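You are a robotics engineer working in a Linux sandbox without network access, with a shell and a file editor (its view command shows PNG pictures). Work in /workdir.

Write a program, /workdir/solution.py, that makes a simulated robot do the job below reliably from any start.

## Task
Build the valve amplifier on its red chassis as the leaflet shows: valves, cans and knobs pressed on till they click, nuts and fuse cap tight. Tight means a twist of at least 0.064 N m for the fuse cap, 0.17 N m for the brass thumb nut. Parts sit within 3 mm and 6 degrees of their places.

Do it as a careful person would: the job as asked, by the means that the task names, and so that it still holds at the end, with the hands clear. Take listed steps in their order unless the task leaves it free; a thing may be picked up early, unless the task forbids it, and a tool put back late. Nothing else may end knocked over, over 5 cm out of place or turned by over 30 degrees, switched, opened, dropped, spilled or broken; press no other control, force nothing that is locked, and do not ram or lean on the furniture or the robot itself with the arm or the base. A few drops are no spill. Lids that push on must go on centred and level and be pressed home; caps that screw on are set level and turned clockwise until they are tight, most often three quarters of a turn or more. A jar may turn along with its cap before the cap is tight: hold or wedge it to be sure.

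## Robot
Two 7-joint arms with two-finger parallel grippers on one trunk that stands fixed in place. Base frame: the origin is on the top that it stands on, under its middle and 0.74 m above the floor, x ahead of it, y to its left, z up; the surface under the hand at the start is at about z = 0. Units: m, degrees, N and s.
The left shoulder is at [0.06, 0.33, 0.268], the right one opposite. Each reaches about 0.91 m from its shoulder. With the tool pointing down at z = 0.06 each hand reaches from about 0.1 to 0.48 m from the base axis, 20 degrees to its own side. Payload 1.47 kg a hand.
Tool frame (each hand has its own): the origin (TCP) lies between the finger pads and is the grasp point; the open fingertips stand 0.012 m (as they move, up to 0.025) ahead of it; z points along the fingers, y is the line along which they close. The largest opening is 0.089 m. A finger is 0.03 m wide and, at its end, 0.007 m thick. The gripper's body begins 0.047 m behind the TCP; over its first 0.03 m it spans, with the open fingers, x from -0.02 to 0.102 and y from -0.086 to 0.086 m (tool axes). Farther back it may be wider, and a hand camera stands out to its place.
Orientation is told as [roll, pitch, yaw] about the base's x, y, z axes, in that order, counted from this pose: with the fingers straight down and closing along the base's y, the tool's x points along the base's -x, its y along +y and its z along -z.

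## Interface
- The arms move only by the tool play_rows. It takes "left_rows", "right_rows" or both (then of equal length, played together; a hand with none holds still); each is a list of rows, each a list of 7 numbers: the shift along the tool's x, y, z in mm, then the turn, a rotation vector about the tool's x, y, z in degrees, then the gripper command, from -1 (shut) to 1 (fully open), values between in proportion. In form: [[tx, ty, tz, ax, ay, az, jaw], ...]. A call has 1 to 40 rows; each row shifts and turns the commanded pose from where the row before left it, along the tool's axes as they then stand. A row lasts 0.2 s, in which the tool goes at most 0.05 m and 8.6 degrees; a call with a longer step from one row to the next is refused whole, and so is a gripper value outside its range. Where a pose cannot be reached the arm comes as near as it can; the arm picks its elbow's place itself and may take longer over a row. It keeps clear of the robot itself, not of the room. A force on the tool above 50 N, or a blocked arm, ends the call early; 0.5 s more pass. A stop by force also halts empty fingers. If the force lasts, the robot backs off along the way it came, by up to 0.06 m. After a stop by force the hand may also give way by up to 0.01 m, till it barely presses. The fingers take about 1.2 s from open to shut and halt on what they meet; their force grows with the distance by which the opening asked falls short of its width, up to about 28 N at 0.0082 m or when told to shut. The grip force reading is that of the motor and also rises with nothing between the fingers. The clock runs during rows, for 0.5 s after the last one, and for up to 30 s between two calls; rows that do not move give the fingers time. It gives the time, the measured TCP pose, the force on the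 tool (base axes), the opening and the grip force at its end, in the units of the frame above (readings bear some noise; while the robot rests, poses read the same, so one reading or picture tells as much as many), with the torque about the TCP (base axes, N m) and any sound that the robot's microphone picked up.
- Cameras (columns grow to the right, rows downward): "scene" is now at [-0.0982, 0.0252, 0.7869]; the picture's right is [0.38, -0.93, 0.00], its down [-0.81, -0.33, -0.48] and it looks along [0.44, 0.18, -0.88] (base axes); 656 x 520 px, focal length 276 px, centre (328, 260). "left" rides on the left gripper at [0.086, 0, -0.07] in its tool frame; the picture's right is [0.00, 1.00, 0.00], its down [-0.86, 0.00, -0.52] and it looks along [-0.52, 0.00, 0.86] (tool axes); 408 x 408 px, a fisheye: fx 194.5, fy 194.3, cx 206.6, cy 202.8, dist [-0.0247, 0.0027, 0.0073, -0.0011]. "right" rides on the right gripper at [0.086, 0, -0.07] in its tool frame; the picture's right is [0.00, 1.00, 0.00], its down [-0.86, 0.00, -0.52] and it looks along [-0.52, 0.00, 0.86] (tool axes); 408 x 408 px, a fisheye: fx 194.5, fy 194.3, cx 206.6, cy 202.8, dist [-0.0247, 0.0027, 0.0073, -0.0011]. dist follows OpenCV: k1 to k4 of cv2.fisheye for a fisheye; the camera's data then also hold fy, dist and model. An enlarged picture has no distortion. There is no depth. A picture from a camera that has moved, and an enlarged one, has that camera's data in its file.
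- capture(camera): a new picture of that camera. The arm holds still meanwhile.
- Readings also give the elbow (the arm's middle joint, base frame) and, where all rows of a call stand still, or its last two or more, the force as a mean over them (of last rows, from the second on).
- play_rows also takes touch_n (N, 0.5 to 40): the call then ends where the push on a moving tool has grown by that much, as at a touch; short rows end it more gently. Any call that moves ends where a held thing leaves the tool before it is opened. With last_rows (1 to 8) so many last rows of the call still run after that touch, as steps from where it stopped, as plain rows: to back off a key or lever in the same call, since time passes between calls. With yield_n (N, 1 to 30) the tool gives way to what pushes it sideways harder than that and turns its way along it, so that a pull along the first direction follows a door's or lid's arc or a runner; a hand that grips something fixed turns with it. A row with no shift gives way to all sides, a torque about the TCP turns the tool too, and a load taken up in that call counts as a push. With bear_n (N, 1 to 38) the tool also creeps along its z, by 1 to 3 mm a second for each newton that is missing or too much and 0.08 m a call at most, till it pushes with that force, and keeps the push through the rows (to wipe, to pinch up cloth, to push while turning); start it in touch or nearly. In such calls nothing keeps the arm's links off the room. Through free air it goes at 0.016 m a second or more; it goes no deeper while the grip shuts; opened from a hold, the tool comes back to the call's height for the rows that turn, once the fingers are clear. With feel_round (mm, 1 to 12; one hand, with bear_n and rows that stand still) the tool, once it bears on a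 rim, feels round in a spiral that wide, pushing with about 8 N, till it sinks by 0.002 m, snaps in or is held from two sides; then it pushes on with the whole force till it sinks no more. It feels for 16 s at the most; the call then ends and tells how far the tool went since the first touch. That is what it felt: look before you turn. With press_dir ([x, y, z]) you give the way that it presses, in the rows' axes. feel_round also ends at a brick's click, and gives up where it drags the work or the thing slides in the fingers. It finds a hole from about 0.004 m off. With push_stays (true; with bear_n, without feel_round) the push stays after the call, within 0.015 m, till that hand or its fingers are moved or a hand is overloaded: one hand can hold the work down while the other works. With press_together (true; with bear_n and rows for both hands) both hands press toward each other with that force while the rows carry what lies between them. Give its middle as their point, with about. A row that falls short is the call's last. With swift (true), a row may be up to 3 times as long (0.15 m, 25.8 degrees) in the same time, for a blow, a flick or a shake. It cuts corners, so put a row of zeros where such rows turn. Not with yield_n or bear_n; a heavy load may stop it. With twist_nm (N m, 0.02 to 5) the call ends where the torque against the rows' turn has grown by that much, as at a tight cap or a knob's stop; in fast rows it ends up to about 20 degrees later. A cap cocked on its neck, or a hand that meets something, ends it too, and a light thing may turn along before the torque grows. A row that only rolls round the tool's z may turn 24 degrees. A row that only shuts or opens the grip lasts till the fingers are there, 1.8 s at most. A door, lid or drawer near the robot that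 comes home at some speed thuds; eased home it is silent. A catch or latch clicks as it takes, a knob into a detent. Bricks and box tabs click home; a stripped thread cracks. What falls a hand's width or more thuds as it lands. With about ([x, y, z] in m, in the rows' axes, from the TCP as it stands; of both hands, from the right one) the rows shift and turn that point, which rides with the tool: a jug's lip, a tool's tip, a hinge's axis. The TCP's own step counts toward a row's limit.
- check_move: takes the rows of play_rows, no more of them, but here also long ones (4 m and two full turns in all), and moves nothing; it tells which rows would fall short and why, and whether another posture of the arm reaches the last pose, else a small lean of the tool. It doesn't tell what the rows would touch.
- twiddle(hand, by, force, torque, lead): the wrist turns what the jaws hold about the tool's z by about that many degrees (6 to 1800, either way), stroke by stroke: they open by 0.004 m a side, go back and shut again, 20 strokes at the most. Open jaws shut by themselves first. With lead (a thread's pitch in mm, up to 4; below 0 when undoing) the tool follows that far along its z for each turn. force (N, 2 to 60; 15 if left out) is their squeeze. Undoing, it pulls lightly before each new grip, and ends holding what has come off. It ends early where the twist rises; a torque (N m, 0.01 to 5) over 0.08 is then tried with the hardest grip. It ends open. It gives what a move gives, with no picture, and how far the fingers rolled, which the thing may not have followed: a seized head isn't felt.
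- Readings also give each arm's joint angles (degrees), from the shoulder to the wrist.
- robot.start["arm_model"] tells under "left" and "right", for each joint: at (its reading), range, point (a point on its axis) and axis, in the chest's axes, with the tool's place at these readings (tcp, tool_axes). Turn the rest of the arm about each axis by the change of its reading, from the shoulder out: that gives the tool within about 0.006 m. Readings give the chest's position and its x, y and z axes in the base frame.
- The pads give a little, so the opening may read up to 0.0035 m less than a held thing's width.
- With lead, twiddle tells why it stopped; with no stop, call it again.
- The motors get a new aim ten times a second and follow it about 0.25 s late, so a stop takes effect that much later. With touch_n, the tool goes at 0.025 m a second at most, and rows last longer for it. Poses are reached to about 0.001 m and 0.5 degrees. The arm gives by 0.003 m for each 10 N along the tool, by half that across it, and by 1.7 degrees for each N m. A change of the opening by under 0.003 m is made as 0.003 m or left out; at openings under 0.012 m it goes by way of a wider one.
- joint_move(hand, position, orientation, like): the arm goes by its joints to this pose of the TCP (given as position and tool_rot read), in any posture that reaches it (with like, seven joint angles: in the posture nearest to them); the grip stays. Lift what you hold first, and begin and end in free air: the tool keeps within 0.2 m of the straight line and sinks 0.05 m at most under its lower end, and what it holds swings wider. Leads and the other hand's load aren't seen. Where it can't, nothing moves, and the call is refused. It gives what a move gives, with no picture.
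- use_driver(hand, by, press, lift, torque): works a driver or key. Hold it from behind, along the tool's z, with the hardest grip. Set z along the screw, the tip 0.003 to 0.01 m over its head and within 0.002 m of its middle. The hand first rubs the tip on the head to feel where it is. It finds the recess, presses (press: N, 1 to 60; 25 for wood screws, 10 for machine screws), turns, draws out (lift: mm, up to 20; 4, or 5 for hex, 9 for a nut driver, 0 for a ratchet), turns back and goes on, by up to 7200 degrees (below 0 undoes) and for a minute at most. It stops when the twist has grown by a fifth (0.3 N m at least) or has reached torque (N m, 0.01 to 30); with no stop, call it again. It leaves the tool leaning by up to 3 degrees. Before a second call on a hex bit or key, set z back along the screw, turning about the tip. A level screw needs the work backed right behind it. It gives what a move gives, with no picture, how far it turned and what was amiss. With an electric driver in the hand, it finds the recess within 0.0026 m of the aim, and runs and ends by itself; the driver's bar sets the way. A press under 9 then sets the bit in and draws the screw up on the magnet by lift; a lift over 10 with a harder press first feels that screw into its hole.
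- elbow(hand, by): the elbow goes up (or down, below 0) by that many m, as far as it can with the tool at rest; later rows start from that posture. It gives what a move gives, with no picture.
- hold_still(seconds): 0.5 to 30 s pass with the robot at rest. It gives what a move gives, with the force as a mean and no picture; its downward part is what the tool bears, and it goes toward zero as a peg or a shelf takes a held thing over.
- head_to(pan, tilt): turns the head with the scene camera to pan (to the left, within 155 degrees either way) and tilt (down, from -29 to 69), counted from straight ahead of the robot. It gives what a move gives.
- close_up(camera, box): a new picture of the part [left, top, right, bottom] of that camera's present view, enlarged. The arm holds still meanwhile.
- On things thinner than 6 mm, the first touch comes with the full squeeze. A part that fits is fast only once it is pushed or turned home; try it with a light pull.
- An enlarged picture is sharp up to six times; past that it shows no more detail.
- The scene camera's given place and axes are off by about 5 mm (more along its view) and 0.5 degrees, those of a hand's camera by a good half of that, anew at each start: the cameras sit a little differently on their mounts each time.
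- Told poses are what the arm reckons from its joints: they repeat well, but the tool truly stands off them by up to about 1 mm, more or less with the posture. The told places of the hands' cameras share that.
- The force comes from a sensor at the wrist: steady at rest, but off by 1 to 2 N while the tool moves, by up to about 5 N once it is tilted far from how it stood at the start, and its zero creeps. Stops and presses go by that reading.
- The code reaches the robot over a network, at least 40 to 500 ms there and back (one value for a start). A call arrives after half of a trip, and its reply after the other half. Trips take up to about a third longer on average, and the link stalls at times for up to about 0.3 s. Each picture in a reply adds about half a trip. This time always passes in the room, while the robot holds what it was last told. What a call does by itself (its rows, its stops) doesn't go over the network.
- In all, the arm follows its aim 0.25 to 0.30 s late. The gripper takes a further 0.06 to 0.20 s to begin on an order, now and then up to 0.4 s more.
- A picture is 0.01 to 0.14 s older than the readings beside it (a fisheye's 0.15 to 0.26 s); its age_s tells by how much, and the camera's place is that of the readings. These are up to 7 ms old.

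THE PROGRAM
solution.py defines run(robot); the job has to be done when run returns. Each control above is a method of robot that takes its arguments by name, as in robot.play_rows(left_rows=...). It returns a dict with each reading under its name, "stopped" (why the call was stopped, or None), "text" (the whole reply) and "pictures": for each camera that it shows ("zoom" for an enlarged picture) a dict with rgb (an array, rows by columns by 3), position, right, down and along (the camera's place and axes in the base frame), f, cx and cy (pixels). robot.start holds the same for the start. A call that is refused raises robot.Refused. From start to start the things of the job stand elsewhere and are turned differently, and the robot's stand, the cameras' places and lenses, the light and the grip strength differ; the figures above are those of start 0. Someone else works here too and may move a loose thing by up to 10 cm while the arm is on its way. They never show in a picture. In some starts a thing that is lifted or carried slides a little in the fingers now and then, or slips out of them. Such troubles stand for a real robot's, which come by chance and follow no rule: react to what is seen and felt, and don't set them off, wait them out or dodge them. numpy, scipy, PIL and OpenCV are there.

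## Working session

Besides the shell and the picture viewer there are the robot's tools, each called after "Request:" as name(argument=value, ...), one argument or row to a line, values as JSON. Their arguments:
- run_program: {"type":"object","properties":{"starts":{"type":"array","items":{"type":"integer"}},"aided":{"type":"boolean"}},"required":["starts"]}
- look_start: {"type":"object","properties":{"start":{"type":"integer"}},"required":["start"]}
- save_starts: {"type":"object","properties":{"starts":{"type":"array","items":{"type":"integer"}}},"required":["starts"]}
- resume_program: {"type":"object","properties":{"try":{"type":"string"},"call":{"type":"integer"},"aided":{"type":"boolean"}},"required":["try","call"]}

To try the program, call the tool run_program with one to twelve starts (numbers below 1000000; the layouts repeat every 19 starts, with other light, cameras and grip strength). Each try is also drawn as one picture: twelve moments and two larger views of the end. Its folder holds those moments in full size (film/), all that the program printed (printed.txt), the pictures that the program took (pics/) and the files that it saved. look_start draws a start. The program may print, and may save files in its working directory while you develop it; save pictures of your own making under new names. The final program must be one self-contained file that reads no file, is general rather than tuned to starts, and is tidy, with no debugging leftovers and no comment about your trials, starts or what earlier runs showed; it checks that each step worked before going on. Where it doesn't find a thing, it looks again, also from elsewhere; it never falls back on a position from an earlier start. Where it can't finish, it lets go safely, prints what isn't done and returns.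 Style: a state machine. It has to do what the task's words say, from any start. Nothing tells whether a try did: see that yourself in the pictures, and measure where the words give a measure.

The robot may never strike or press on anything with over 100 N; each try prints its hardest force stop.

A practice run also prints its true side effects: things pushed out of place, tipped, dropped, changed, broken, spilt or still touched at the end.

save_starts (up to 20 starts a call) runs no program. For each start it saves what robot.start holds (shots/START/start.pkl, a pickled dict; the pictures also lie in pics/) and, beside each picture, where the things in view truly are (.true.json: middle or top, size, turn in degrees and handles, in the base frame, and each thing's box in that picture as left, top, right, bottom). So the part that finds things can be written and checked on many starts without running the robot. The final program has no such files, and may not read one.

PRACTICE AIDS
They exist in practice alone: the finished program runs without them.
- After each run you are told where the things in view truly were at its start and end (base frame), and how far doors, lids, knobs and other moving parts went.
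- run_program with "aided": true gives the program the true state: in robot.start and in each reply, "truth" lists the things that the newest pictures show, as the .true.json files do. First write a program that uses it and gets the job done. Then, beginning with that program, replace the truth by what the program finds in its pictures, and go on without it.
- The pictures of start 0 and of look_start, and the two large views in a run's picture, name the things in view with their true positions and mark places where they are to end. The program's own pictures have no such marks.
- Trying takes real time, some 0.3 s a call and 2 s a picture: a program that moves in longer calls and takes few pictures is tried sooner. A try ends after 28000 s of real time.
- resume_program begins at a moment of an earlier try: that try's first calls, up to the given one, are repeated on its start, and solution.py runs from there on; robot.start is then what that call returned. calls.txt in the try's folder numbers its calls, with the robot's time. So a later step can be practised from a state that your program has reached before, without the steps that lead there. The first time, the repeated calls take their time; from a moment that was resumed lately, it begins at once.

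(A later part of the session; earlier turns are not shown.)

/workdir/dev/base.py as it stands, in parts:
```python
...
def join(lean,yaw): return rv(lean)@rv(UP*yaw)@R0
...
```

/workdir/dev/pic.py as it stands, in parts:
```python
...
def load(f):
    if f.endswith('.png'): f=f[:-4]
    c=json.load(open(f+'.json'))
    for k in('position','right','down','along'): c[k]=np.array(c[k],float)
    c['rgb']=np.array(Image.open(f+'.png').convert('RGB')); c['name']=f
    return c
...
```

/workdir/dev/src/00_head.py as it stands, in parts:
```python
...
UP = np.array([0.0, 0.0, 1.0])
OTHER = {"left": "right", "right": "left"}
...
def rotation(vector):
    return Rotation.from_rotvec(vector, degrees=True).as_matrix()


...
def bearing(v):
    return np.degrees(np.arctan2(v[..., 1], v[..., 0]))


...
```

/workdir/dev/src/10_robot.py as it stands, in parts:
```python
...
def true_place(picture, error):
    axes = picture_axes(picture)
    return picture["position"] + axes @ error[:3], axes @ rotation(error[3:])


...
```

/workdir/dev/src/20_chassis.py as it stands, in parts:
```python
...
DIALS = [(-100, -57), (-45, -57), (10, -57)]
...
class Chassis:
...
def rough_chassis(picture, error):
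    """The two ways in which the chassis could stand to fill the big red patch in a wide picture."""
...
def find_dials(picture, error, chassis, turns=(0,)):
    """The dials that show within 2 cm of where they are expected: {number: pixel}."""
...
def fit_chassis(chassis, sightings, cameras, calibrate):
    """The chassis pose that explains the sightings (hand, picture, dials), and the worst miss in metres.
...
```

```bash
cd /workdir && cat dev/t_survey.py dev/wrap.py dev/pic.py dev/mont.py dev/k0.py
```

```text
import pickle
class Bench:
    chassis=None
    def solids(s,but=None):
        return [box([0.60,0.19,0.135],[0.28,0.46,0.27]),box([0.75,0,0.5],[0.3,3,1])]+(s.chassis.solids() if s.chassis else [box([.28,.22,.08],[.3,.3,.16])])
REG={'right':(0.04,0.46,-0.34,0.10),'left':(0.08,0.50,0.28,0.72)}
def run(robot):
    if not hasattr(robot,'Refused'): print('no Refused')
    rig=Rig(robot); bench=Bench(); mv=Mover(rig,bench); log=[]
    def shot(tag,h,pts):
        pic=rig.photograph(h,np.array(pts,float)); log.append((tag,h,pic,rig.pose(h),rig.joints(h))); return pic
    def say(tag,h): pickle.dump(log,open('log.pkl','wb'))
    mid=np.array([0.28,0.22,0])
    mv.look_from('right',mid,180,(0.12,0),0.46); say('wide','right')
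    pic=shot('wide','right',[mid+[x,y,0.04] for x in(-.16,.26) for y in(-.19,.19)])
    gs=rough_chassis(pic,np.zeros(6))
    found=[]
    for g in gs:
        pic=shot('dial0','right',g.dial_strip()); d=find_dials(pic,np.zeros(6),g,np.arange(-6,7,2))
        if len(d)==3: bench.chassis,e=fit_chassis(g,[('right',pic,d)],rig.cameras,False); found.append(('right',pic,d)); break
    if bench.chassis is None:
        pickle.dump(log,open('log.pkl','wb')); return
    for h in('right','left'):
        D=bench.chassis.at([-45,-57,DECK]); nat=bearing(D-rig.arms[h].foot)
        for turn,off,ht in((-100,(0.02,0),0.29),(0,(0.10,0),0.36),(100,(0.02,0),0.29)):
            mv.look_from(h,D,nat+turn,off,ht); say('cal',h)
            pic=shot('dial',h,bench.chassis.dial_strip()); d=find_dials(pic,np.zeros(6),bench.chassis); found.append((h,pic,d))
            shot('rings',h,bench.chassis.at([[x,y,56] for x in(-100,110) for y in(-70,75)]))
        x0,x1,y0,y1=REG[h]; C=np.array([(x0+x1)/2,(y0+y1)/2,0])
        for k,dirn in enumerate((0,180)):
            mv.look_from(h,C,dirn,(0.11,0),0.42); say('sur',h)
            for xs in((x0,C[0]+.01),(C[0]-.01,x1)):
                for ys in((y0,C[1]+.01),(C[1]-.01,y1)): shot(f'sur{k}',h,[[x,y,0] for x in xs for y in ys])
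    c,e=fit_chassis(bench.chassis,found,rig.cameras,True)
    print([len(f[2]) for f in found],np.round([c.x*1e3,c.y*1e3,wrap(c.yaw),e*1e3],2),[np.r_[k.error[:3]*1000,k.error[3:]].round(2) for k in rig.cameras.values()])
    pickle.dump(log,open('log.pkl','wb'))


# ---- development wrapper
import pickle as _pk, time as _tm, traceback as _tb
class _W:
    def __init__(s,robot):
        s._r=robot; s.start=robot.start; s.Refused=robot.Refused; s.n=0; s.f=open('log.txt','w'); s.t=0
    def note(s,*a): print(f'   [{s.n}]',*a,file=s.f,flush=True)
    def __getattr__(s,name):
        def f(**kw):
            try: r=getattr(s._r,name)(**kw)
            except s._r.Refused as e: s.note('REFUSED',name,e); raise
            s.n+=1
            hs=[h for h in('left','right') if h+'_rows' in kw or kw.get('hand')==h]
            a={k:(len(v) if k.endswith('rows') and not isinstance(v,int) else np.round(v,2).tolist() if not isinstance(v,(str,bool)) else v) for k,v in kw.items() if k!='box'}
            ex=[l[:330].split('; the commanded')[0] for l in r['text'].split('\n') if not l.startswith(('left_','right_','time','chest','head pan','left joints','right joints'))]
            o=''
            if 'left_position' in r:
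                s.t=r['time']
                for h in hs: o+=f" {h[0].upper()} {(np.array(r[h+'_position'])*1000).round(1).tolist()} {r[h+'_tool_rot']} F{r[h+'_ft_force']} T{r[h+'_wrist_torque']} w{r[h+'_grip_width']*1000:.1f}/{r[h+'_grip_force']} q{np.round(r[h+'_joint angles']).astype(int).tolist()}"
            print(s.n,f'{s.t:.1f}',name,' '.join(f'{k}={v}' for k,v in a.items()),o.replace(', ',','),*(ex if name!='close_up' else []),file=s.f,flush=True)
            return r
        return f
_run=run
def run(robot):
    global DEV
    DEV=_W(robot)
    try: _run(DEV)
    except Exception:
        print(_tb.format_exc()[-700:])
import json,glob,numpy as np
from PIL import Image
def load(f):
    if f.endswith('.png'): f=f[:-4]
    c=json.load(open(f+'.json'))
    for k in('position','right','down','along'): c[k]=np.array(c[k],float)
    c['rgb']=np.array(Image.open(f+'.png').convert('RGB')); c['name']=f
    return c
import cv2
def proj(c,X):
    d=np.asarray(X)-c['position']; z=d@c['along']
    return np.stack([c['cx']+c['f']*(d@c['right'])/z-.5,c['cy']+c['f']*(d@c['down'])/z-.5],-1)
def rect(cs,x0,x1,y0,y1,z=0.01,res=0.0006):
    """top view: rows = -x, cols = -y"""
    xs=np.arange(x1,x0,-res); ys=np.arange(y1,y0,-res)
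    X=np.stack(np.broadcast_arrays(xs[:,None],ys[None,:],z),-1)
    out=np.zeros(X.shape[:2]+(3,),np.uint8); best=np.zeros(X.shape[:2])
    for c in cs:
        uv=proj(c,X).astype(np.float32); H,W=c['rgb'].shape[:2]
        m=np.minimum(np.minimum(uv[...,0],W-1-uv[...,0]),np.minimum(uv[...,1],H-1-uv[...,1]))
        im=cv2.remap(c['rgb'],uv[...,0],uv[...,1],cv2.INTER_CUBIC); s=m>best
        out[s]=im[s]; best[s]=m[s]
    return out
def zooms(run): return [load(f) for f in sorted(glob.glob(f'runs/{run}/pics/*zoom.png'))]
import sys,glob
from PIL import Image, ImageDraw
def mont(files,out='pics/m.png',cols=4,w=400):
    ims=[Image.open(f).convert('RGB') for f in files]
    h=max(int(w*i.height/i.width) for i in ims)
    W=Image.new('RGB',(cols*w,((len(ims)+cols-1)//cols)*h))
    for k,(i,f) in enumerate(zip(ims,files)):
        i=i.resize((w,int(w*i.height/i.width)),Image.LANCZOS) if i.width!=w else i
        ImageDraw.Draw(i).text((3,3),f.split('/')[-1][:-4],fill=(255,255,0))
        W.paste(i,((k%cols)*w,(k//cols)*h))
    W.save(out)
if __name__=='__main__':
    mont(sys.argv[3:],cols=int(sys.argv[1]),w=int(sys.argv[2]))
import pickle,json,glob,numpy as np
S0={}
for S in range(19):
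    th={}
    for f in glob.glob(f'shots/{S}/pics/*.true.json'):
        for t in json.load(open(f))['things']: th[(t['name'],tuple(t['centre']))]=t
    S0[S]=list(th.values())
BL=np.array([.06,.33]);BR=np.array([.06,-.33])
sites={'s1':(-80,-5),'s2':(-35,-5),'p1':(24.5,-5),'p2':(78,-5),'r':(0,56),'k1':(-99.5,-56.5),'k2':(-44.5,-56.5),'k3':(10.5,-56.5),'f':(90,-58.5),'nA':(-118,-5),'nB':(118,-5)}
for S,th in S0.items():
    c=[t for t in th if 'chassis' in t['name']][0]; a=np.radians(c['yaw']); R=np.array([[np.cos(a),-np.sin(a)],[np.sin(a),np.cos(a)]])
    out=[]
    for n,p in sites.items():
        P=c['centre'][:2]+R@np.array(p)*1e-3; l,r=np.linalg.norm(P-BL),np.linalg.norm(P-BR)
        if l<0.225 or r>0.68: out.append(f'{n}:L{l*1000:.0f}/R{r*1000:.0f}')
    near=[]
    for t in th:
        if 'chassis' in t['name']: continue
        P=np.array(t['centre'][:2]); d=min(np.linalg.norm(P-BL),np.linalg.norm(P-BR))
        if d<0.225: near.append(f"{t['name'].split()[-1 if 'valve' not in t['name'] else 0]}:{d*1000:.0f}/t{t['tilt']}")
    print(S,len(th),c['centre'][:2],c['yaw'],' '.join(out)); print('      near:',' '.join(near))
```

Request:
run_program(
  starts=[111,112,113,114,115,116,117,118],
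)

```text
start 111: the program ran to its end; ended at 31 s after 52 calls; force stops 0; side effects: none; picture: runs/017_start111/film.png
truly, at the start (base frame, m): amplifier chassis middle [0.284, 0.204, 0.077], turned 176.0 degrees; fuse middle [0.23, 0.01, 0.025], turned -90.0 degrees; valve guard middle [0.375, -0.07, 0.02], turned -90.0 degrees; small valve middle [0.273, 0.563, 0.02], turned 10.0 degrees; screening can middle [0.251, 0.438, 0.023], turned 2.0 degrees; power valve middle [0.305, 0.01, 0.053], turned -90.0 degrees; small valve middle [0.145, 0.563, 0.011], turned -5.0 degrees; screening can middle [0.381, 0.478, 0.023], turned -84.0 degrees; power valve middle [0.302, 0.058, 0.024], turned 175.0 degrees; rectifier valve middle [0.334, -0.117, 0.024], turned 23.0 degrees; cream knob middle [0.352, 0.401, 0.019], turned 30.0 degrees; cream knob middle [0.141, 0.5, 0.01], turned 151.0 degrees; cream knob middle [0.309, 0.55, 0.019], turned -105.0 degrees; fuse cap middle [0.259, -0.106, 0.021], turned -69.0 degrees; brass thumb nut middle [0.304, -0.215, 0.011], turned -9.0 degrees; brass thumb nut middle [0.176, -0.17, 0.011], turned 98.0 degrees
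truly, at the end (base frame, m): amplifier chassis middle [0.284, 0.204, 0.077], turned 176.0 degrees; valve guard middle [0.375, -0.07, 0.02], turned -90.0 degrees; small valve middle [0.273, 0.563, 0.02], turned 10.0 degrees; screening can middle [0.251, 0.438, 0.023], turned 2.0 degrees; power valve middle [0.305, 0.01, 0.053], turned -90.0 degrees; small valve middle [0.145, 0.563, 0.011], turned -5.0 degrees; screening can middle [0.381, 0.478, 0.023], turned -84.0 degrees; power valve middle [0.302, 0.058, 0.024], turned 175.0 degrees; rectifier valve middle [0.334, -0.117, 0.024], turned 23.0 degrees; cream knob middle [0.352, 0.401, 0.019], turned 30.0 degrees; cream knob middle [0.141, 0.5, 0.01], turned 151.0 degrees; cream knob middle [0.309, 0.55, 0.019], turned -105.0 degrees; fuse cap middle [0.259, -0.106, 0.021], turned -69.0 degrees; brass thumb nut middle [0.304, -0.215, 0.011], turned -9.0 degrees; brass thumb nut middle [0.176, -0.17, 0.011], turned 98.0 degrees; small valve board middle [0.3, 0.495, 0.009], turned -90.0 degrees
[3, 3, 3, 3, 3, 3, 3] [282.87 203.98 175.67   0.91] [array([-0.44, -1.4 ,  1.64,  0.01, -0.04,  0.38]), array([-2.04, -1.98, -2.  , -0.11,  0.38,  0.22])]

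start 112: the program ran to its end; ended at 33 s after 53 calls; force stops 0; side effects: none; picture: runs/017_start112/film.png
truly, at the start (base frame, m): amplifier chassis middle [0.299, 0.256, 0.077], turned -7.0 degrees; fuse middle [0.23, 0.01, 0.025], turned -90.0 degrees; valve guard middle [0.375, -0.07, 0.02], turned -90.0 degrees; small valve middle [0.303, 0.444, 0.02], turned 67.0 degrees; screening can middle [0.123, 0.425, 0.014], turned 4.0 degrees; power valve middle [0.305, 0.01, 0.053], turned -90.0 degrees; small valve middle [0.26, 0.58, 0.019], turned -48.0 degrees; screening can middle [0.418, 0.462, 0.023], turned -102.0 degrees; power valve middle [0.305, -0.07, 0.053], turned -90.0 degrees; rectifier valve middle [0.27, -0.284, 0.015], turned -52.0 degrees; cream knob middle [0.342, 0.607, 0.01], turned 40.0 degrees; cream knob middle [0.356, 0.402, 0.019], turned -30.0 degrees; cream knob middle [0.332, 0.495, 0.019], turned 111.0 degrees; fuse cap middle [0.23, -0.045, 0.025], turned -90.0 degrees; brass thumb nut middle [0.191, -0.102, 0.016], turned -32.0 degrees; brass thumb nut middle [0.25, -0.112, 0.016], turned -163.0 degrees
truly, at the end (base frame, m): amplifier chassis middle [0.299, 0.256, 0.077], turned -7.0 degrees; fuse middle [0.23, 0.01, 0.025], turned -90.0 degrees; valve guard middle [0.375, -0.07, 0.02], turned -90.0 degrees; small valve middle [0.303, 0.444, 0.02], turned 67.0 degrees; screening can middle [0.123, 0.425, 0.014], turned 4.0 degrees; power valve middle [0.305, 0.01, 0.053], turned -90.0 degrees; small valve middle [0.26, 0.58, 0.019], turned -48.0 degrees; screening can middle [0.418, 0.462, 0.023], turned -102.0 degrees; power valve middle [0.305, -0.07, 0.053], turned -90.0 degrees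; rectifier valve middle [0.27, -0.284, 0.015], turned -52.0 degrees; cream knob middle [0.342, 0.607, 0.01], turned 40.0 degrees; cream knob middle [0.356, 0.402, 0.019], turned -30.0 degrees; cream knob middle [0.332, 0.495, 0.019], turned 111.0 degrees; fuse cap middle [0.23, -0.045, 0.025], turned -90.0 degrees; brass thumb nut middle [0.191, -0.102, 0.016], turned -32.0 degrees; brass thumb nut middle [0.25, -0.112, 0.016], turned -163.0 degrees
[3, 3, 3, 3, 3, 3, 3] [300.25 254.83  -7.75   1.  ] [array([-3.32,  2.53, -2.92,  0.53,  0.13,  1.04]), array([-0.51, -4.27,  0.11,  0.1 ,  0.09,  0.9 ])]

start 113: the program ran to its end; ended at 32 s after 52 calls; force stops 0; side effects: none; picture: runs/017_start113/film.png
truly, at the start (base frame, m): amplifier chassis middle [0.296, 0.25, 0.077], turned 178.0 degrees; fuse middle [0.23, 0.01, 0.025], turned -90.0 degrees; valve guard middle [0.375, -0.07, 0.02], turned -90.0 degrees; small valve middle [0.366, 0.579, 0.02], turned 9.0 degrees; screening can middle [0.405, 0.401, 0.023], turned 166.0 degrees; power valve middle [0.316, -0.021, 0.024], turned 128.0 degrees; small valve middle [0.399, 0.49, 0.019], turned -147.0 degrees; screening can middle [0.358, 0.423, 0.023], turned 170.0 degrees; power valve middle [0.305, -0.07, 0.053], turned -90.0 degrees; rectifier valve middle [0.334, -0.228, 0.018], turned -15.0 degrees; cream knob middle [0.254, 0.477, 0.019], turned -65.0 degrees; cream knob middle [0.242, 0.428, 0.019], turned -91.0 degrees; cream knob middle [0.196, 0.451, 0.019], turned -7.0 degrees; fuse cap middle [0.263, -0.152, 0.02], turned -178.0 degrees; brass thumb nut middle [0.177, -0.152, 0.011], turned 80.0 degrees; brass thumb nut middle [0.181, -0.077, 0.011], turned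 -99.0 degrees
truly, at the end (base frame, m): amplifier chassis middle [0.296, 0.25, 0.077], turned 178.0 degrees; fuse middle [0.23, 0.01, 0.025], turned -90.0 degrees; valve guard middle [0.375, -0.07, 0.02], turned -90.0 degrees; small valve middle [0.366, 0.579, 0.02], turned 9.0 degrees; screening can middle [0.405, 0.401, 0.023], turned 166.0 degrees; power valve middle [0.316, -0.021, 0.024], turned 128.0 degrees; small valve middle [0.399, 0.49, 0.019], turned -147.0 degrees; screening can middle [0.358, 0.423, 0.023], turned 170.0 degrees; power valve middle [0.305, -0.07, 0.053], turned -90.0 degrees; rectifier valve middle [0.334, -0.228, 0.018], turned -15.0 degrees; cream knob middle [0.254, 0.477, 0.019], turned -65.0 degrees; cream knob middle [0.242, 0.428, 0.019], turned -91.0 degrees; cream knob middle [0.196, 0.451, 0.019], turned -7.0 degrees; fuse cap middle [0.263, -0.152, 0.02], turned -178.0 degrees; brass thumb nut middle [0.177, -0.152, 0.011], turned 80.0 degrees; brass thumb nut middle [0.181, -0.077, 0.011], turned -99.0 degrees
[3, 3, 3, 3, 3, 3, 3] [296.7  249.72 178.2    0.99] [array([ 0.01, -0.37,  1.69,  0.14, -0.51, -0.57]), array([ 4.5 , -1.51, -5.  , -0.49, -0.31, -0.8 ])]

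start 114: the program ran to its end; ended at 41 s after 53 calls; force stops 0; side effects: none; picture: runs/017_start114/film.png
truly, at the start (base frame, m): amplifier chassis middle [0.291, 0.206, 0.077], turned -159.0 degrees; fuse middle [0.23, 0.01, 0.025], turned -90.0 degrees; valve guard middle [0.375, -0.07, 0.02], turned -90.0 degrees; small valve middle [0.444, 0.349, 0.011], turned 147.0 degrees; screening can middle [0.346, 0.51, 0.023], turned 131.0 degrees; power valve middle [0.305, 0.01, 0.053], turned -90.0 degrees; small valve middle [0.336, 0.412, 0.019], turned -166.0 degrees; screening can middle [0.181, 0.501, 0.021], turned 79.0 degrees; power valve middle [0.305, -0.07, 0.053], turned -90.0 degrees; rectifier valve middle [0.306, -0.185, 0.024], turned -13.0 degrees; cream knob middle [0.262, 0.649, 0.01], turned -92.0 degrees; cream knob middle [0.213, 0.371, 0.011], turned 170.0 degrees; cream knob middle [0.415, 0.51, 0.019], turned 90.0 degrees; fuse cap middle [0.255, -0.06, 0.021], turned 71.0 degrees; brass thumb nut middle [0.181, -0.152, 0.009], turned -4.0 degrees; brass thumb nut middle [0.198, -0.094, 0.016], turned 178.0 degrees
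truly, at the end (base frame, m): amplifier chassis middle [0.291, 0.206, 0.077], turned -159.0 degrees; fuse middle [0.23, 0.01, 0.025], turned -90.0 degrees; valve guard middle [0.375, -0.07, 0.02], turned -90.0 degrees; small valve middle [0.444, 0.349, 0.011], turned 147.0 degrees; screening can middle [0.346, 0.51, 0.023], turned 131.0 degrees; power valve middle [0.305, 0.01, 0.053], turned -90.0 degrees; small valve middle [0.336, 0.412, 0.019], turned -166.0 degrees; screening can middle [0.181, 0.501, 0.021], turned 79.0 degrees; power valve middle [0.305, -0.07, 0.053], turned -90.0 degrees; rectifier valve middle [0.306, -0.185, 0.024], turned -13.0 degrees; cream knob middle [0.262, 0.649, 0.01], turned -92.0 degrees; cream knob middle [0.213, 0.371, 0.011], turned 170.0 degrees; cream knob middle [0.415, 0.51, 0.019], turned 90.0 degrees; fuse cap middle [0.255, -0.06, 0.021], turned 71.0 degrees; brass thumb nut middle [0.181, -0.152, 0.009], turned -4.0 degrees; brass thumb nut middle [0.198, -0.094, 0.016], turned 178.0 degrees
[3, 3, 3, 3, 3, 3, 3] [ 291.2   205.97 -158.94    0.98] [array([ 0.53, -1.4 , -4.1 , -0.43,  0.04, -0.34]), array([ 1.01, -2.53,  1.74, -0.07,  0.37, -0.17])]

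start 115: the program ran to its end; ended at 36 s after 53 calls; force stops 0; side effects: none; picture: runs/017_start115/film.png
truly, at the start (base frame, m): amplifier chassis middle [0.285, 0.213, 0.077], turned -90.0 degrees; fuse middle [0.23, -0.003, 0.025], turned -89.0 degrees; valve guard middle [0.376, -0.081, 0.02], turned -89.0 degrees; small valve middle [0.261, 0.489, 0.019], turned -59.0 degrees; screening can middle [0.301, 0.609, 0.021], turned -31.0 degrees; power valve middle [0.305, -0.002, 0.053], turned -89.0 degrees; small valve middle [0.202, 0.594, 0.019], turned -161.0 degrees; screening can middle [0.271, 0.399, 0.023], turned -6.0 degrees; power valve middle [0.316, -0.052, 0.024], turned -103.0 degrees; rectifier valve middle [0.249, -0.186, 0.024], turned -58.0 degrees; cream knob middle [0.319, 0.545, 0.019], turned -111.0 degrees; cream knob middle [0.381, 0.403, 0.019], turned -112.0 degrees; cream knob middle [0.399, 0.542, 0.019], turned -44.0 degrees; fuse cap middle [0.231, -0.058, 0.025], turned -89.0 degrees; brass thumb nut middle [0.206, -0.113, 0.016], turned 166.0 degrees; brass thumb nut middle [0.196, -0.172, 0.016], turned -21.0 degrees
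truly, at the end (base frame, m): amplifier chassis middle [0.285, 0.213, 0.077], turned -90.0 degrees; fuse middle [0.23, -0.003, 0.025], turned -89.0 degrees; valve guard middle [0.376, -0.081, 0.02], turned -89.0 degrees; small valve middle [0.261, 0.489, 0.019], turned -59.0 degrees; screening can middle [0.301, 0.609, 0.021], turned -31.0 degrees; power valve middle [0.305, -0.002, 0.053], turned -89.0 degrees; small valve middle [0.202, 0.594, 0.019], turned -161.0 degrees; screening can middle [0.271, 0.399, 0.023], turned -6.0 degrees; power valve middle [0.316, -0.052, 0.024], turned -103.0 degrees; rectifier valve middle [0.249, -0.186, 0.024], turned -58.0 degrees; cream knob middle [0.319, 0.545, 0.019], turned -111.0 degrees; cream knob middle [0.381, 0.403, 0.019], turned -112.0 degrees; cream knob middle [0.399, 0.542, 0.019], turned -44.0 degrees; fuse cap middle [0.231, -0.058, 0.025], turned -89.0 degrees; brass thumb nut middle [0.206, -0.113, 0.016], turned 166.0 degrees; brass thumb nut middle [0.196, -0.172, 0.016], turned -21.0 degrees
[3, 3, 3, 3, 2, 3, 2] [285.81 213.44 -88.69   0.69] [array([ 5.55, -2.25, 11.34, -0.  , -0.31, -1.32]), array([ 1.1 ,  0.38,  1.07, -0.03,  0.24, -1.38])]

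start 116: the program ran to its end; ended at 31 s after 53 calls; force stops 0; side effects: none; picture: runs/017_start116/film.png
truly, at the start (base frame, m): amplifier chassis middle [0.297, 0.196, 0.077], turned -3.0 degrees; fuse middle [0.23, 0.01, 0.025], turned -90.0 degrees; valve guard middle [0.375, -0.07, 0.02], turned -90.0 degrees; small valve middle [0.244, 0.458, 0.02], turned -94.0 degrees; screening can middle [0.31, 0.537, 0.023], turned 128.0 degrees; power valve middle [0.179, -0.063, 0.021], turned -147.0 degrees; small valve middle [0.285, 0.585, 0.02], turned 80.0 degrees; screening can middle [0.358, 0.486, 0.023], turned 160.0 degrees; power valve middle [0.284, -0.181, 0.024], turned -63.0 degrees; rectifier valve middle [0.32, -0.024, 0.024], turned -138.0 degrees; cream knob middle [0.367, 0.554, 0.019], turned 64.0 degrees; cream knob middle [0.242, 0.517, 0.019], turned -41.0 degrees; cream knob middle [0.343, 0.436, 0.019], turned 69.0 degrees; fuse cap middle [0.2, -0.162, 0.021], turned -110.0 degrees; brass thumb nut middle [0.255, -0.085, 0.016], turned -102.0 degrees; brass thumb nut middle [0.321, -0.108, 0.016], turned -124.0 degrees
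truly, at the end (base frame, m): amplifier chassis middle [0.297, 0.196, 0.077], turned -3.0 degrees; fuse middle [0.23, 0.01, 0.025], turned -90.0 degrees; valve guard middle [0.375, -0.07, 0.02], turned -90.0 degrees; small valve middle [0.244, 0.458, 0.02], turned -94.0 degrees; screening can middle [0.31, 0.537, 0.023], turned 128.0 degrees; power valve middle [0.179, -0.063, 0.021], turned -147.0 degrees; small valve middle [0.285, 0.585, 0.02], turned 80.0 degrees; screening can middle [0.358, 0.486, 0.023], turned 160.0 degrees; power valve middle [0.284, -0.181, 0.024], turned -63.0 degrees; rectifier valve middle [0.32, -0.024, 0.024], turned -138.0 degrees; cream knob middle [0.367, 0.554, 0.019], turned 64.0 degrees; cream knob middle [0.242, 0.517, 0.019], turned -41.0 degrees; cream knob middle [0.343, 0.436, 0.019], turned 69.0 degrees; fuse cap middle [0.2, -0.162, 0.021], turned -110.0 degrees; brass thumb nut middle [0.255, -0.085, 0.016], turned -102.0 degrees; brass thumb nut middle [0.321, -0.108, 0.016], turned -124.0 degrees
[3, 3, 3, 3, 3, 3, 3] [296.44 196.18  -2.34   0.38] [array([ 0.79, -3.5 , -3.52,  0.18,  0.28, -0.47]), array([ 1.17,  2.22, -6.99, -0.2 , -0.17, -0.1 ])]

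start 117: the program ran to its end; ended at 37 s after 53 calls; force stops 0; side effects: none; picture: runs/017_start117/film.png
truly, at the start (base frame, m): amplifier chassis middle [0.275, 0.225, 0.077], turned -90.0 degrees; fuse middle [0.23, 0.01, 0.025], turned -90.0 degrees; valve guard middle [0.375, -0.07, 0.02], turned -90.0 degrees; small valve middle [0.328, 0.406, 0.02], turned -43.0 degrees; screening can middle [0.419, 0.437, 0.023], turned -12.0 degrees; power valve middle [0.305, 0.01, 0.053], turned -90.0 degrees; small valve middle [0.352, 0.529, 0.02], turned 172.0 degrees; screening can middle [0.385, 0.357, 0.014], turned 38.0 degrees; power valve middle [0.26, -0.216, 0.021], turned -109.0 degrees; rectifier valve middle [0.314, -0.212, 0.02], turned -111.0 degrees; cream knob middle [0.27, 0.5, 0.019], turned -177.0 degrees; cream knob middle [0.272, 0.43, 0.019], turned 144.0 degrees; cream knob middle [0.249, 0.557, 0.019], turned 139.0 degrees; fuse cap middle [0.21, -0.185, 0.021], turned -84.0 degrees; brass thumb nut middle [0.273, -0.117, 0.016], turned 144.0 degrees; brass thumb nut middle [0.181, -0.118, 0.009], turned -114.0 degrees
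truly, at the end (base frame, m): amplifier chassis middle [0.275, 0.225, 0.077], turned -90.0 degrees; fuse middle [0.23, 0.01, 0.025], turned -90.0 degrees; valve guard middle [0.375, -0.07, 0.02], turned -90.0 degrees; small valve middle [0.328, 0.406, 0.02], turned -43.0 degrees; screening can middle [0.419, 0.437, 0.023], turned -12.0 degrees; power valve middle [0.305, 0.01, 0.053], turned -90.0 degrees; small valve middle [0.352, 0.529, 0.02], turned 172.0 degrees; screening can middle [0.385, 0.357, 0.014], turned 38.0 degrees; power valve middle [0.26, -0.216, 0.021], turned -109.0 degrees; rectifier valve middle [0.314, -0.212, 0.02], turned -111.0 degrees; cream knob middle [0.27, 0.5, 0.019], turned -177.0 degrees; cream knob middle [0.272, 0.43, 0.019], turned 144.0 degrees; cream knob middle [0.249, 0.557, 0.019], turned 139.0 degrees; fuse cap middle [0.21, -0.185, 0.021], turned -84.0 degrees; brass thumb nut middle [0.273, -0.117, 0.016], turned 144.0 degrees; brass thumb nut middle [0.181, -0.118, 0.009], turned -114.0 degrees
[3, 3, 3, 3, 3, 3, 3] [275.72 225.75 -89.38   0.76] [array([ 2.05,  1.15, -3.09,  0.06, -0.31, -0.74]), array([-1.24, -5.4 , -0.2 , -0.34,  0.34, -0.87])]

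start 118: the program ran to its end; ended at 49 s after 52 calls; force stops 0; side effects: none; picture: runs/017_start118/film.png
truly, at the start (base frame, m): amplifier chassis middle [0.291, 0.204, 0.077], turned 176.0 degrees; fuse middle [0.23, 0.01, 0.025], turned -90.0 degrees; valve guard middle [0.375, -0.07, 0.02], turned -90.0 degrees; small valve middle [0.223, 0.531, 0.02], turned 174.0 degrees; screening can middle [0.387, 0.393, 0.023], turned -106.0 degrees; power valve middle [0.306, 0.043, 0.025], turned -97.0 degrees; small valve middle [0.285, 0.452, 0.02], turned 81.0 degrees; screening can middle [0.402, 0.472, 0.023], turned -169.0 degrees; power valve middle [0.305, -0.07, 0.053], turned -90.0 degrees; rectifier valve middle [0.242, -0.103, 0.024], turned 158.0 degrees; cream knob middle [0.379, 0.617, 0.011], turned 10.0 degrees; cream knob middle [0.269, 0.399, 0.019], turned 108.0 degrees; cream knob middle [0.194, 0.434, 0.019], turned 99.0 degrees; fuse cap middle [0.256, -0.196, 0.02], turned 42.0 degrees; brass thumb nut middle [0.181, -0.182, 0.009], turned 7.0 degrees; brass thumb nut middle [0.233, -0.058, 0.016], turned -55.0 degrees
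truly, at the end (base frame, m): amplifier chassis middle [0.291, 0.204, 0.077], turned 176.0 degrees; fuse middle [0.23, 0.01, 0.025], turned -90.0 degrees; valve guard middle [0.375, -0.07, 0.02], turned -90.0 degrees; small valve middle [0.223, 0.531, 0.02], turned 174.0 degrees; screening can middle [0.387, 0.393, 0.023], turned -106.0 degrees; power valve middle [0.306, 0.043, 0.025], turned -97.0 degrees; small valve middle [0.285, 0.452, 0.02], turned 81.0 degrees; screening can middle [0.402, 0.472, 0.023], turned -169.0 degrees; power valve middle [0.305, -0.07, 0.053], turned -90.0 degrees; rectifier valve middle [0.242, -0.103, 0.024], turned 158.0 degrees; cream knob middle [0.379, 0.617, 0.011], turned 10.0 degrees; cream knob middle [0.269, 0.399, 0.019], turned 108.0 degrees; cream knob middle [0.194, 0.434, 0.019], turned 99.0 degrees; fuse cap middle [0.256, -0.196, 0.02], turned 42.0 degrees; brass thumb nut middle [0.181, -0.182, 0.009], turned 7.0 degrees; brass thumb nut middle [0.233, -0.058, 0.016], turned -55.0 degrees
[3, 3, 3, 3, 3, 3, 3] [290.56 205.03 176.26   0.93] [array([ 1.67,  0.06,  1.74,  0.  , -0.39, -0.52]), array([ 1.31, -0.99,  6.19, -0.28, -0.37, -0.19])]
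```

```bash
cd /workdir
cat > dev/lib.py <<'E'
import glob,pickle,json,sys,os,time
import numpy as np
def build(ns):
    src=''.join(open(f).read() for f in sorted(glob.glob('/workdir/dev/src/*.py')))
    open('/tmp/_sol.py','w').write(src)
    exec(compile(src,'/tmp/_sol.py','exec'),ns)
def logpath(S):
    return sorted(glob.glob(f'/workdir/runs/01[567]_start{S}/log.pkl'))[-1]
def loadlog(S): return pickle.load(open(logpath(S),'rb'))
def truth(S):
    th={}
    for f in glob.glob(f'/workdir/shots/{S%19}/pics/*.true.json'):
        for t in json.load(open(f))['things']: th[(t['name'],tuple(t['centre']))]=t
    return list(th.values())
E
cat > dev/c1.py <<'E'
from lib import *
build(globals())
np.set_printoptions(precision=2,suppress=True,linewidth=200)
class Cam: 
    def __init__(s): s.error=np.zeros(6)
out={}
for S in range(100,119):
    log=loadlog(S)
    w=[l for l in log if l[0]=='wide'][0][2]
    gs=rough_chassis(w,np.zeros(6))
    d0=[l for l in log if l[0]=='dial0']
    g=gs[len(d0)-1]; pic=d0[-1][2]
    d=find_dials(pic,np.zeros(6),g,np.arange(-6,7,2))
    cams={h:Cam() for h in OTHER}
    c,e=fit_chassis(g,[('right',pic,d)],cams,False)
    found=[('right',pic,d)]
    for l in log:
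        if l[0]=='dial': found.append((l[1],l[2],find_dials(l[2],np.zeros(6),c)))
    out[S]=(c.x,c.y,c.yaw,[(h,{k:v for k,v in p.items() if k!='rgb'},d) for h,p,d in found],[l[3:] for l in log if l[0]=='dial'])
pickle.dump(out,open('/tmp/dials.pkl','wb'))
E
cd dev && time python3 c1.py; python3 -c "
import json
print(json.load(open('/workdir/shots/0/pics/000_scene.true.json'))['things'][0])"
```

```text
{'name': 'amplifier chassis', 'centre': [0.291, 0.206, 0.077], 'size': [0.27, 0.17, 0.153], 'yaw': -159.0, 'tilt': 0, 'foot_top_z': [0.0, 0.153], 'box': [287, 198, 346, 297]}
real	0m9.092s
user	0m9.334s
sys	0m0.628s
```

```bash
cd /workdir/dev && cat > c2.py <<'E'
from lib import *
build(globals())
np.set_printoptions(precision=2,suppress=True,linewidth=200)
D=pickle.load(open('/tmp/dials.pkl','rb'))
def back(p,err,px,z):
    eye,ax=true_place(p,err); r=ax@np.r_[(px-[p['cx']-.5,p['cy']-.5])/p['f'],1]; return eye+r*(z-eye[2])/r[2]
for S,(x,y,yaw,found,poses) in D.items():
    t=[t for t in truth(S) if 'chassis' in t['name']][0]; T=Chassis(*t['centre'][:2],t['yaw'])
    print(S,t['centre'],t['yaw'])
    for h,p,d in found:
        if len(d)<3: continue
        P=np.array([back(p,np.zeros(6),d[k],0.045) for k in range(3)])
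        L=(P-[T.x,T.y,0])@rotation(T.yaw*UP)*1000
        print('  ',h[0],'cam',p['position']*1000,'dir %5.0f'%bearing(np.array(p['along'])),'mid',L[1,:2]-DIALS[1],'len %.2f ang %.2f bend %.2f %.2f'%(np.linalg.norm(L[2]-L[0]),bearing(L[2]-L[0]),*(L[1]-(L[0]+L[2])/2)[:2]))
E
python3 c2.py | head -90
```

```text
100 [0.275, 0.225, 0.077] -90.0
   r cam [160.1 219.5 460.4] dir    -0 mid [-0.47 -2.18] len 110.89 ang -0.31 bend 0.03 0.02
   r cam [208.1 288.  290.1] dir   -65 mid [-1.9  -0.29] len 111.73 ang -0.24 bend -0.00 -0.01
   r cam [296.6 327.5 360.2] dir  -144 mid [0.99 1.41] len 111.40 ang -0.29 bend -0.01 -0.00
   r cam [235.8 268.6 290.4] dir    -4 mid [-0.75 -3.47] len 111.46 ang -0.36 bend 0.04 -0.01
   l cam [203.7 253.4 288.5] dir    59 mid [0.94 0.27] len 110.64 ang -0.38 bend 0.03 0.00
   l cam [309.4 234.4 360.3] dir   159 mid [-0.68 -0.45] len 110.53 ang -0.40 bend 0.03 0.01
   l cam [220.3 291.1 289.3] dir  -101 mid [ 0.42 -1.01] len 110.69 ang -0.40 bend 0.01 -0.00
101 [0.252, 0.224, 0.077] -99.0
   r cam [159.8 220.  459.8] dir    -0 mid [0.77 5.45] len 109.22 ang -0.45 bend -0.02 0.01
   r cam [216.1 231.4 289.9] dir    36 mid [-2.78  4.87] len 108.70 ang -0.49 bend -0.06 0.01
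   r cam [348.5 345.8 360. ] dir  -103 mid [3.16 0.31] len 109.64 ang -0.41 bend 0.01 -0.02
   l cam [199.1 258.3 290.7] dir    61 mid [ 0.64 -1.57] len 110.63 ang -0.47 bend 0.03 0.01
   l cam [302.1 241.8 360.5] dir   160 mid [0.97 1.42] len 110.45 ang -0.61 bend -0.01 -0.01
   l cam [211.7 295.6 289.2] dir  -100 mid [-2.69  1.41] len 110.56 ang -0.42 bend 0.03 -0.00
102 [0.306, 0.222, 0.077] 5.0
   r cam [160.3 220.  459.6] dir     0 mid [2.81 0.35] len 107.45 ang -0.11 bend 0.03 0.00
   r cam [281.8 146.7 290.1] dir   127 mid [-1.02  5.4 ] len 106.31 ang 0.06 bend -0.19 -0.02
   r cam [307.2 256.5 359.8] dir  -112 mid [-2.67 -0.01] len 106.70 ang -0.21 bend 0.03 0.00
   r cam [249.4 166.5 290.1] dir   -13 mid [ 3.34 -2.04] len 106.44 ang -0.22 bend -0.24 -0.01
   l cam [255.4 148.7 292.1] dir    41 mid [0.16 0.42] len 110.82 ang -0.08 bend 0.07 0.03
   l cam [346.6  98.9 359.8] dir   141 mid [-1.19  0.81] len 110.64 ang -0.23 bend 0.03 -0.00
   l cam [278.4 179.8 289.6] dir  -119 mid [-0.16 -0.44] len 110.99 ang -0.25 bend 0.01 -0.00
103 [0.311, 0.188, 0.077] 174.0
   r cam [160.2 220.  460.1] dir     0 mid [-3.29 -0.47] len 110.58 ang -0.13 bend 0.05 -0.01
   r cam [378.5 227.8 290. ] dir   142 mid [ 1.5  -2.52] len 110.64 ang -0.12 bend -0.00 0.02
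   r cam [412.2 326.3 361.3] dir  -118 mid [1.52 2.1 ] len 110.17 ang -0.26 bend 0.07 0.00
   r cam [308.  258.6 289.9] dir   -18 mid [-2.24  1.49] len 110.57 ang -0.22 bend 0.06 -0.00
   l cam [369.5 219.2 288.8] dir   103 mid [ 1.22 -2.35] len 110.30 ang -0.14 bend -0.00 0.01
   l cam [461.2 212.4 360.2] dir   164 mid [3.1  0.23] len 110.43 ang -0.18 bend -0.01 -0.00
   l cam [373.8 258.1 290.6] dir  -117 mid [0.4  2.89] len 110.32 ang -0.19 bend 0.07 -0.01
104 [0.275, 0.225, 0.077] -90.0
   r cam [159.8 220.3 459.9] dir    -0 mid [-1.47 -2.57] len 110.19 ang -0.05 bend 0.01 -0.00
   r cam [324.3 267.8 290.2] dir   156 mid [0.44 1.92] len 110.47 ang -0.04 bend -0.02 0.01
   r cam [297.6 330.8 360.4] dir  -145 mid [-1.13  2.21] len 110.24 ang -0.17 bend 0.01 0.02
   r cam [197.5 280.  289.2] dir   -25 mid [-2.2  -1.73] len 110.12 ang -0.12 bend 0.07 0.02
   l cam [204.7 254.  290.7] dir    59 mid [ 5.27 -4.52] len 111.33 ang -0.12 bend 0.04 0.01
   l cam [308.3 236.1 361.1] dir   159 mid [3.85 4.75] len 110.87 ang -0.44 bend -0.05 0.03
   l cam [219.1 292.  290.1] dir  -101 mid [-6.22  2.58] len 111.44 ang -0.28 bend -0.00 0.01
105 [0.29, 0.231, 0.077] -147.0
   r cam [159.7 219.8 459.8] dir    -0 mid [-2.   -1.12] len 108.33 ang 0.14 bend 0.02 0.01
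   r cam [351.1 274.9 289.3] dir   150 mid [ 2.98 -1.68] len 107.32 ang 0.28 bend 0.02 -0.03
   r cam [318.4 363.6 361.2] dir  -110 mid [-0.3   2.78] len 107.95 ang 0.06 bend 0.03 0.00
   r cam [281.  316.1 289.9] dir   -31 mid [-4.52  0.3 ] len 107.30 ang 0.00 bend 0.04 -0.00
   l cam [291.5 286.7 288.3] dir    73 mid [ 2.06 -1.95] len 112.65 ang 0.39 bend 0.07 0.01
   l cam [397.3 294.4 360.7] dir   174 mid [1.86 0.44] len 112.23 ang 0.26 bend 0.04 0.00
   l cam [296.2 326.5 289.3] dir   -86 mid [-2.64  0.03] len 112.52 ang 0.24 bend 0.04 -0.01
106 [0.275, 0.225, 0.077] -90.0
   r cam [160.1 219.6 459.8] dir     0 mid [-1.67  0.76] len 109.82 ang -0.12 bend -0.02 0.01
   r cam [225.2 228.6 291.2] dir    35 mid [-4.28  0.2 ] len 110.66 ang -0.18 bend 0.06 -0.01
   r cam [331.9 352.  360.4] dir  -145 mid [ 1.02 -2.49] len 109.91 ang -0.05 bend 0.06 0.00
   r cam [237.2 263.1 290.8] dir   -25 mid [-1.75  1.16] len 110.05 ang -0.23 bend -0.00 0.01
   l cam [209.6 253.7 289.5] dir    60 mid [ 0.71 -0.18] len 109.29 ang 0.03 bend 0.05 0.01
   l cam [312.9 238.2 360.1] dir   160 mid [-0.34  0.05] len 109.55 ang -0.03 bend 0.06 0.02
   l cam [222.3 291.1 290.3] dir  -100 mid [-0.46 -0.52] len 109.65 ang -0.22 bend 0.00 0.00
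107 [0.275, 0.225, 0.077] -90.0
   r cam [160.1 219.5 460.2] dir     0 mid [ 3.14 -1.43] len 110.50 ang -0.19 bend 0.02 0.01
   r cam [222.1 222.  289.3] dir    35 mid [ 3.25 -0.32] len 110.94 ang -0.25 bend 0.06 0.00
   r cam [313.2 291.5 360.3] dir  -165 mid [-1.88  0.5 ] len 110.58 ang -0.09 bend 0.04 -0.01
   r cam [236.6 265.  289.2] dir    -5 mid [ 2.69 -2.43] len 110.45 ang -0.36 bend 0.02 0.01
   l cam [206.7 249.4 289.5] dir    58 mid [0.91 4.2 ] len 109.61 ang -0.07 bend 0.01 0.00
   l cam [310.6 228.6 359.5] dir   158 mid [-4.31 -0.04] len 109.80 ang -0.12 bend 0.06 0.01
   l cam [220.7 286.  289.4] dir  -102 mid [ 1.48 -3.89] len 109.72 ang -0.15 bend -0.01 -0.01
108 [0.303, 0.228, 0.077] 16.0
   r cam [159.8 219.3 459.9] dir     0 mid [-1.13 -2.6 ] len 110.60 ang -0.48 bend 0.04 -0.02
   r cam [279.1 137.9 290.5] dir   106 mid [ 0.68 -1.19] len 111.14 ang -0.51 bend -0.01 -0.00
   r cam [316.1 248.1 359.4] dir  -114 mid [-1.54  0.09] len 111.01 ang -0.58 bend 0.04 -0.01
   r cam [256.2 162.8 290.1] dir   -14 mid [-1.13 -1.16] len 111.33 ang -0.60 bend 0.05 0.00
   l cam [257.5 145.9 290.3] dir    41 mid [ 1.31 -1.54] len 111.82 ang -0.35 bend -0.02 0.00
   l cam [353.9  95.  359.2] dir   141 mid [0.37 1.86] len 111.52 ang -0.59 bend 0.04 -0.02
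   l cam [284.9 174.4 290. ] dir  -119 mid [-1.1   0.36] len 111.73 ang -0.58 bend 0.08 -0.01
109 [0.275, 0.225, 0.077] -90.0
   r cam [160.3 220.1 460.1] dir    -0 mid [ 3.92 -0.53] len 109.73 ang -0.16 bend 0.01 -0.01
   r cam [224.2 221.7 290.3] dir    35 mid [2.45 0.52] len 109.94 ang -0.27 bend 0.03 0.01
   r cam [351.4 301.3 360.2] dir  -165 mid [-0.7  -2.09] len 109.92 ang -0.07 bend 0.06 -0.01
   r cam [235.6 257.1 290.8] dir   -25 mid [ 2.7  -1.25] len 109.53 ang -0.38 bend -0.05 0.02
   l cam [206.3 249.1 291. ] dir    58 mid [ 3.04 -0.5 ] len 111.19 ang -0.11 bend -0.01 0.03
   l cam [309.9 228.3 359.8] dir   158 mid [0.1 3.1] len 110.94 ang -0.33 bend -0.00 -0.02
   l cam [222.5 285.4 289.6] dir  -102 mid [-2.51 -1.39] len 111.07 ang 0.03 bend 0.11 0.01
110 [0.292, 0.208, 0.077] 22.0
   r cam [159.9 219.3 459.5] dir     0 mid [ 3.39 -1.78] len 110.36 ang 0.58 bend 0.03 0.03
   r cam [296.7 131.7 290.7] dir   165 mid [-0.38  1.54] len 110.69 ang 0.64 bend 0.01 0.02
   r cam [320.  229.1 359.8] dir  -115 mid [-0.78 -2.05] len 110.47 ang 0.45 bend 0.02 0.01
   r cam [256.1 143.1 290.5] dir   -14 mid [ 3.14 -2.59] len 110.71 ang 0.46 bend 0.04 -0.01
   l cam [259.8 125.3 290.3] dir    39 mid [ 0.26 -0.66] len 110.67 ang 0.97 bend 0.05 0.03
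   l cam [350.8  70.7 359.6] dir   139 mid [ 1.58 -0.05] len 110.67 ang 0.72 bend 0.05 0.00
   l cam [286.8 155.1 289.8] dir  -121 mid [0.77 1.24] len 110.81 ang 0.75 bend 0.06 0.01
111 [0.284, 0.204, 0.077] 176.0
   r cam [160.4 220.  459.6] dir    -0 mid [-0.3   1.36] len 109.57 ang -0.27 bend 0.02 0.01
   r cam [342.6 241.  290. ] dir   125 mid [ 2.18 -1.02] len 109.41 ang -0.23 bend 0.04 0.01
```

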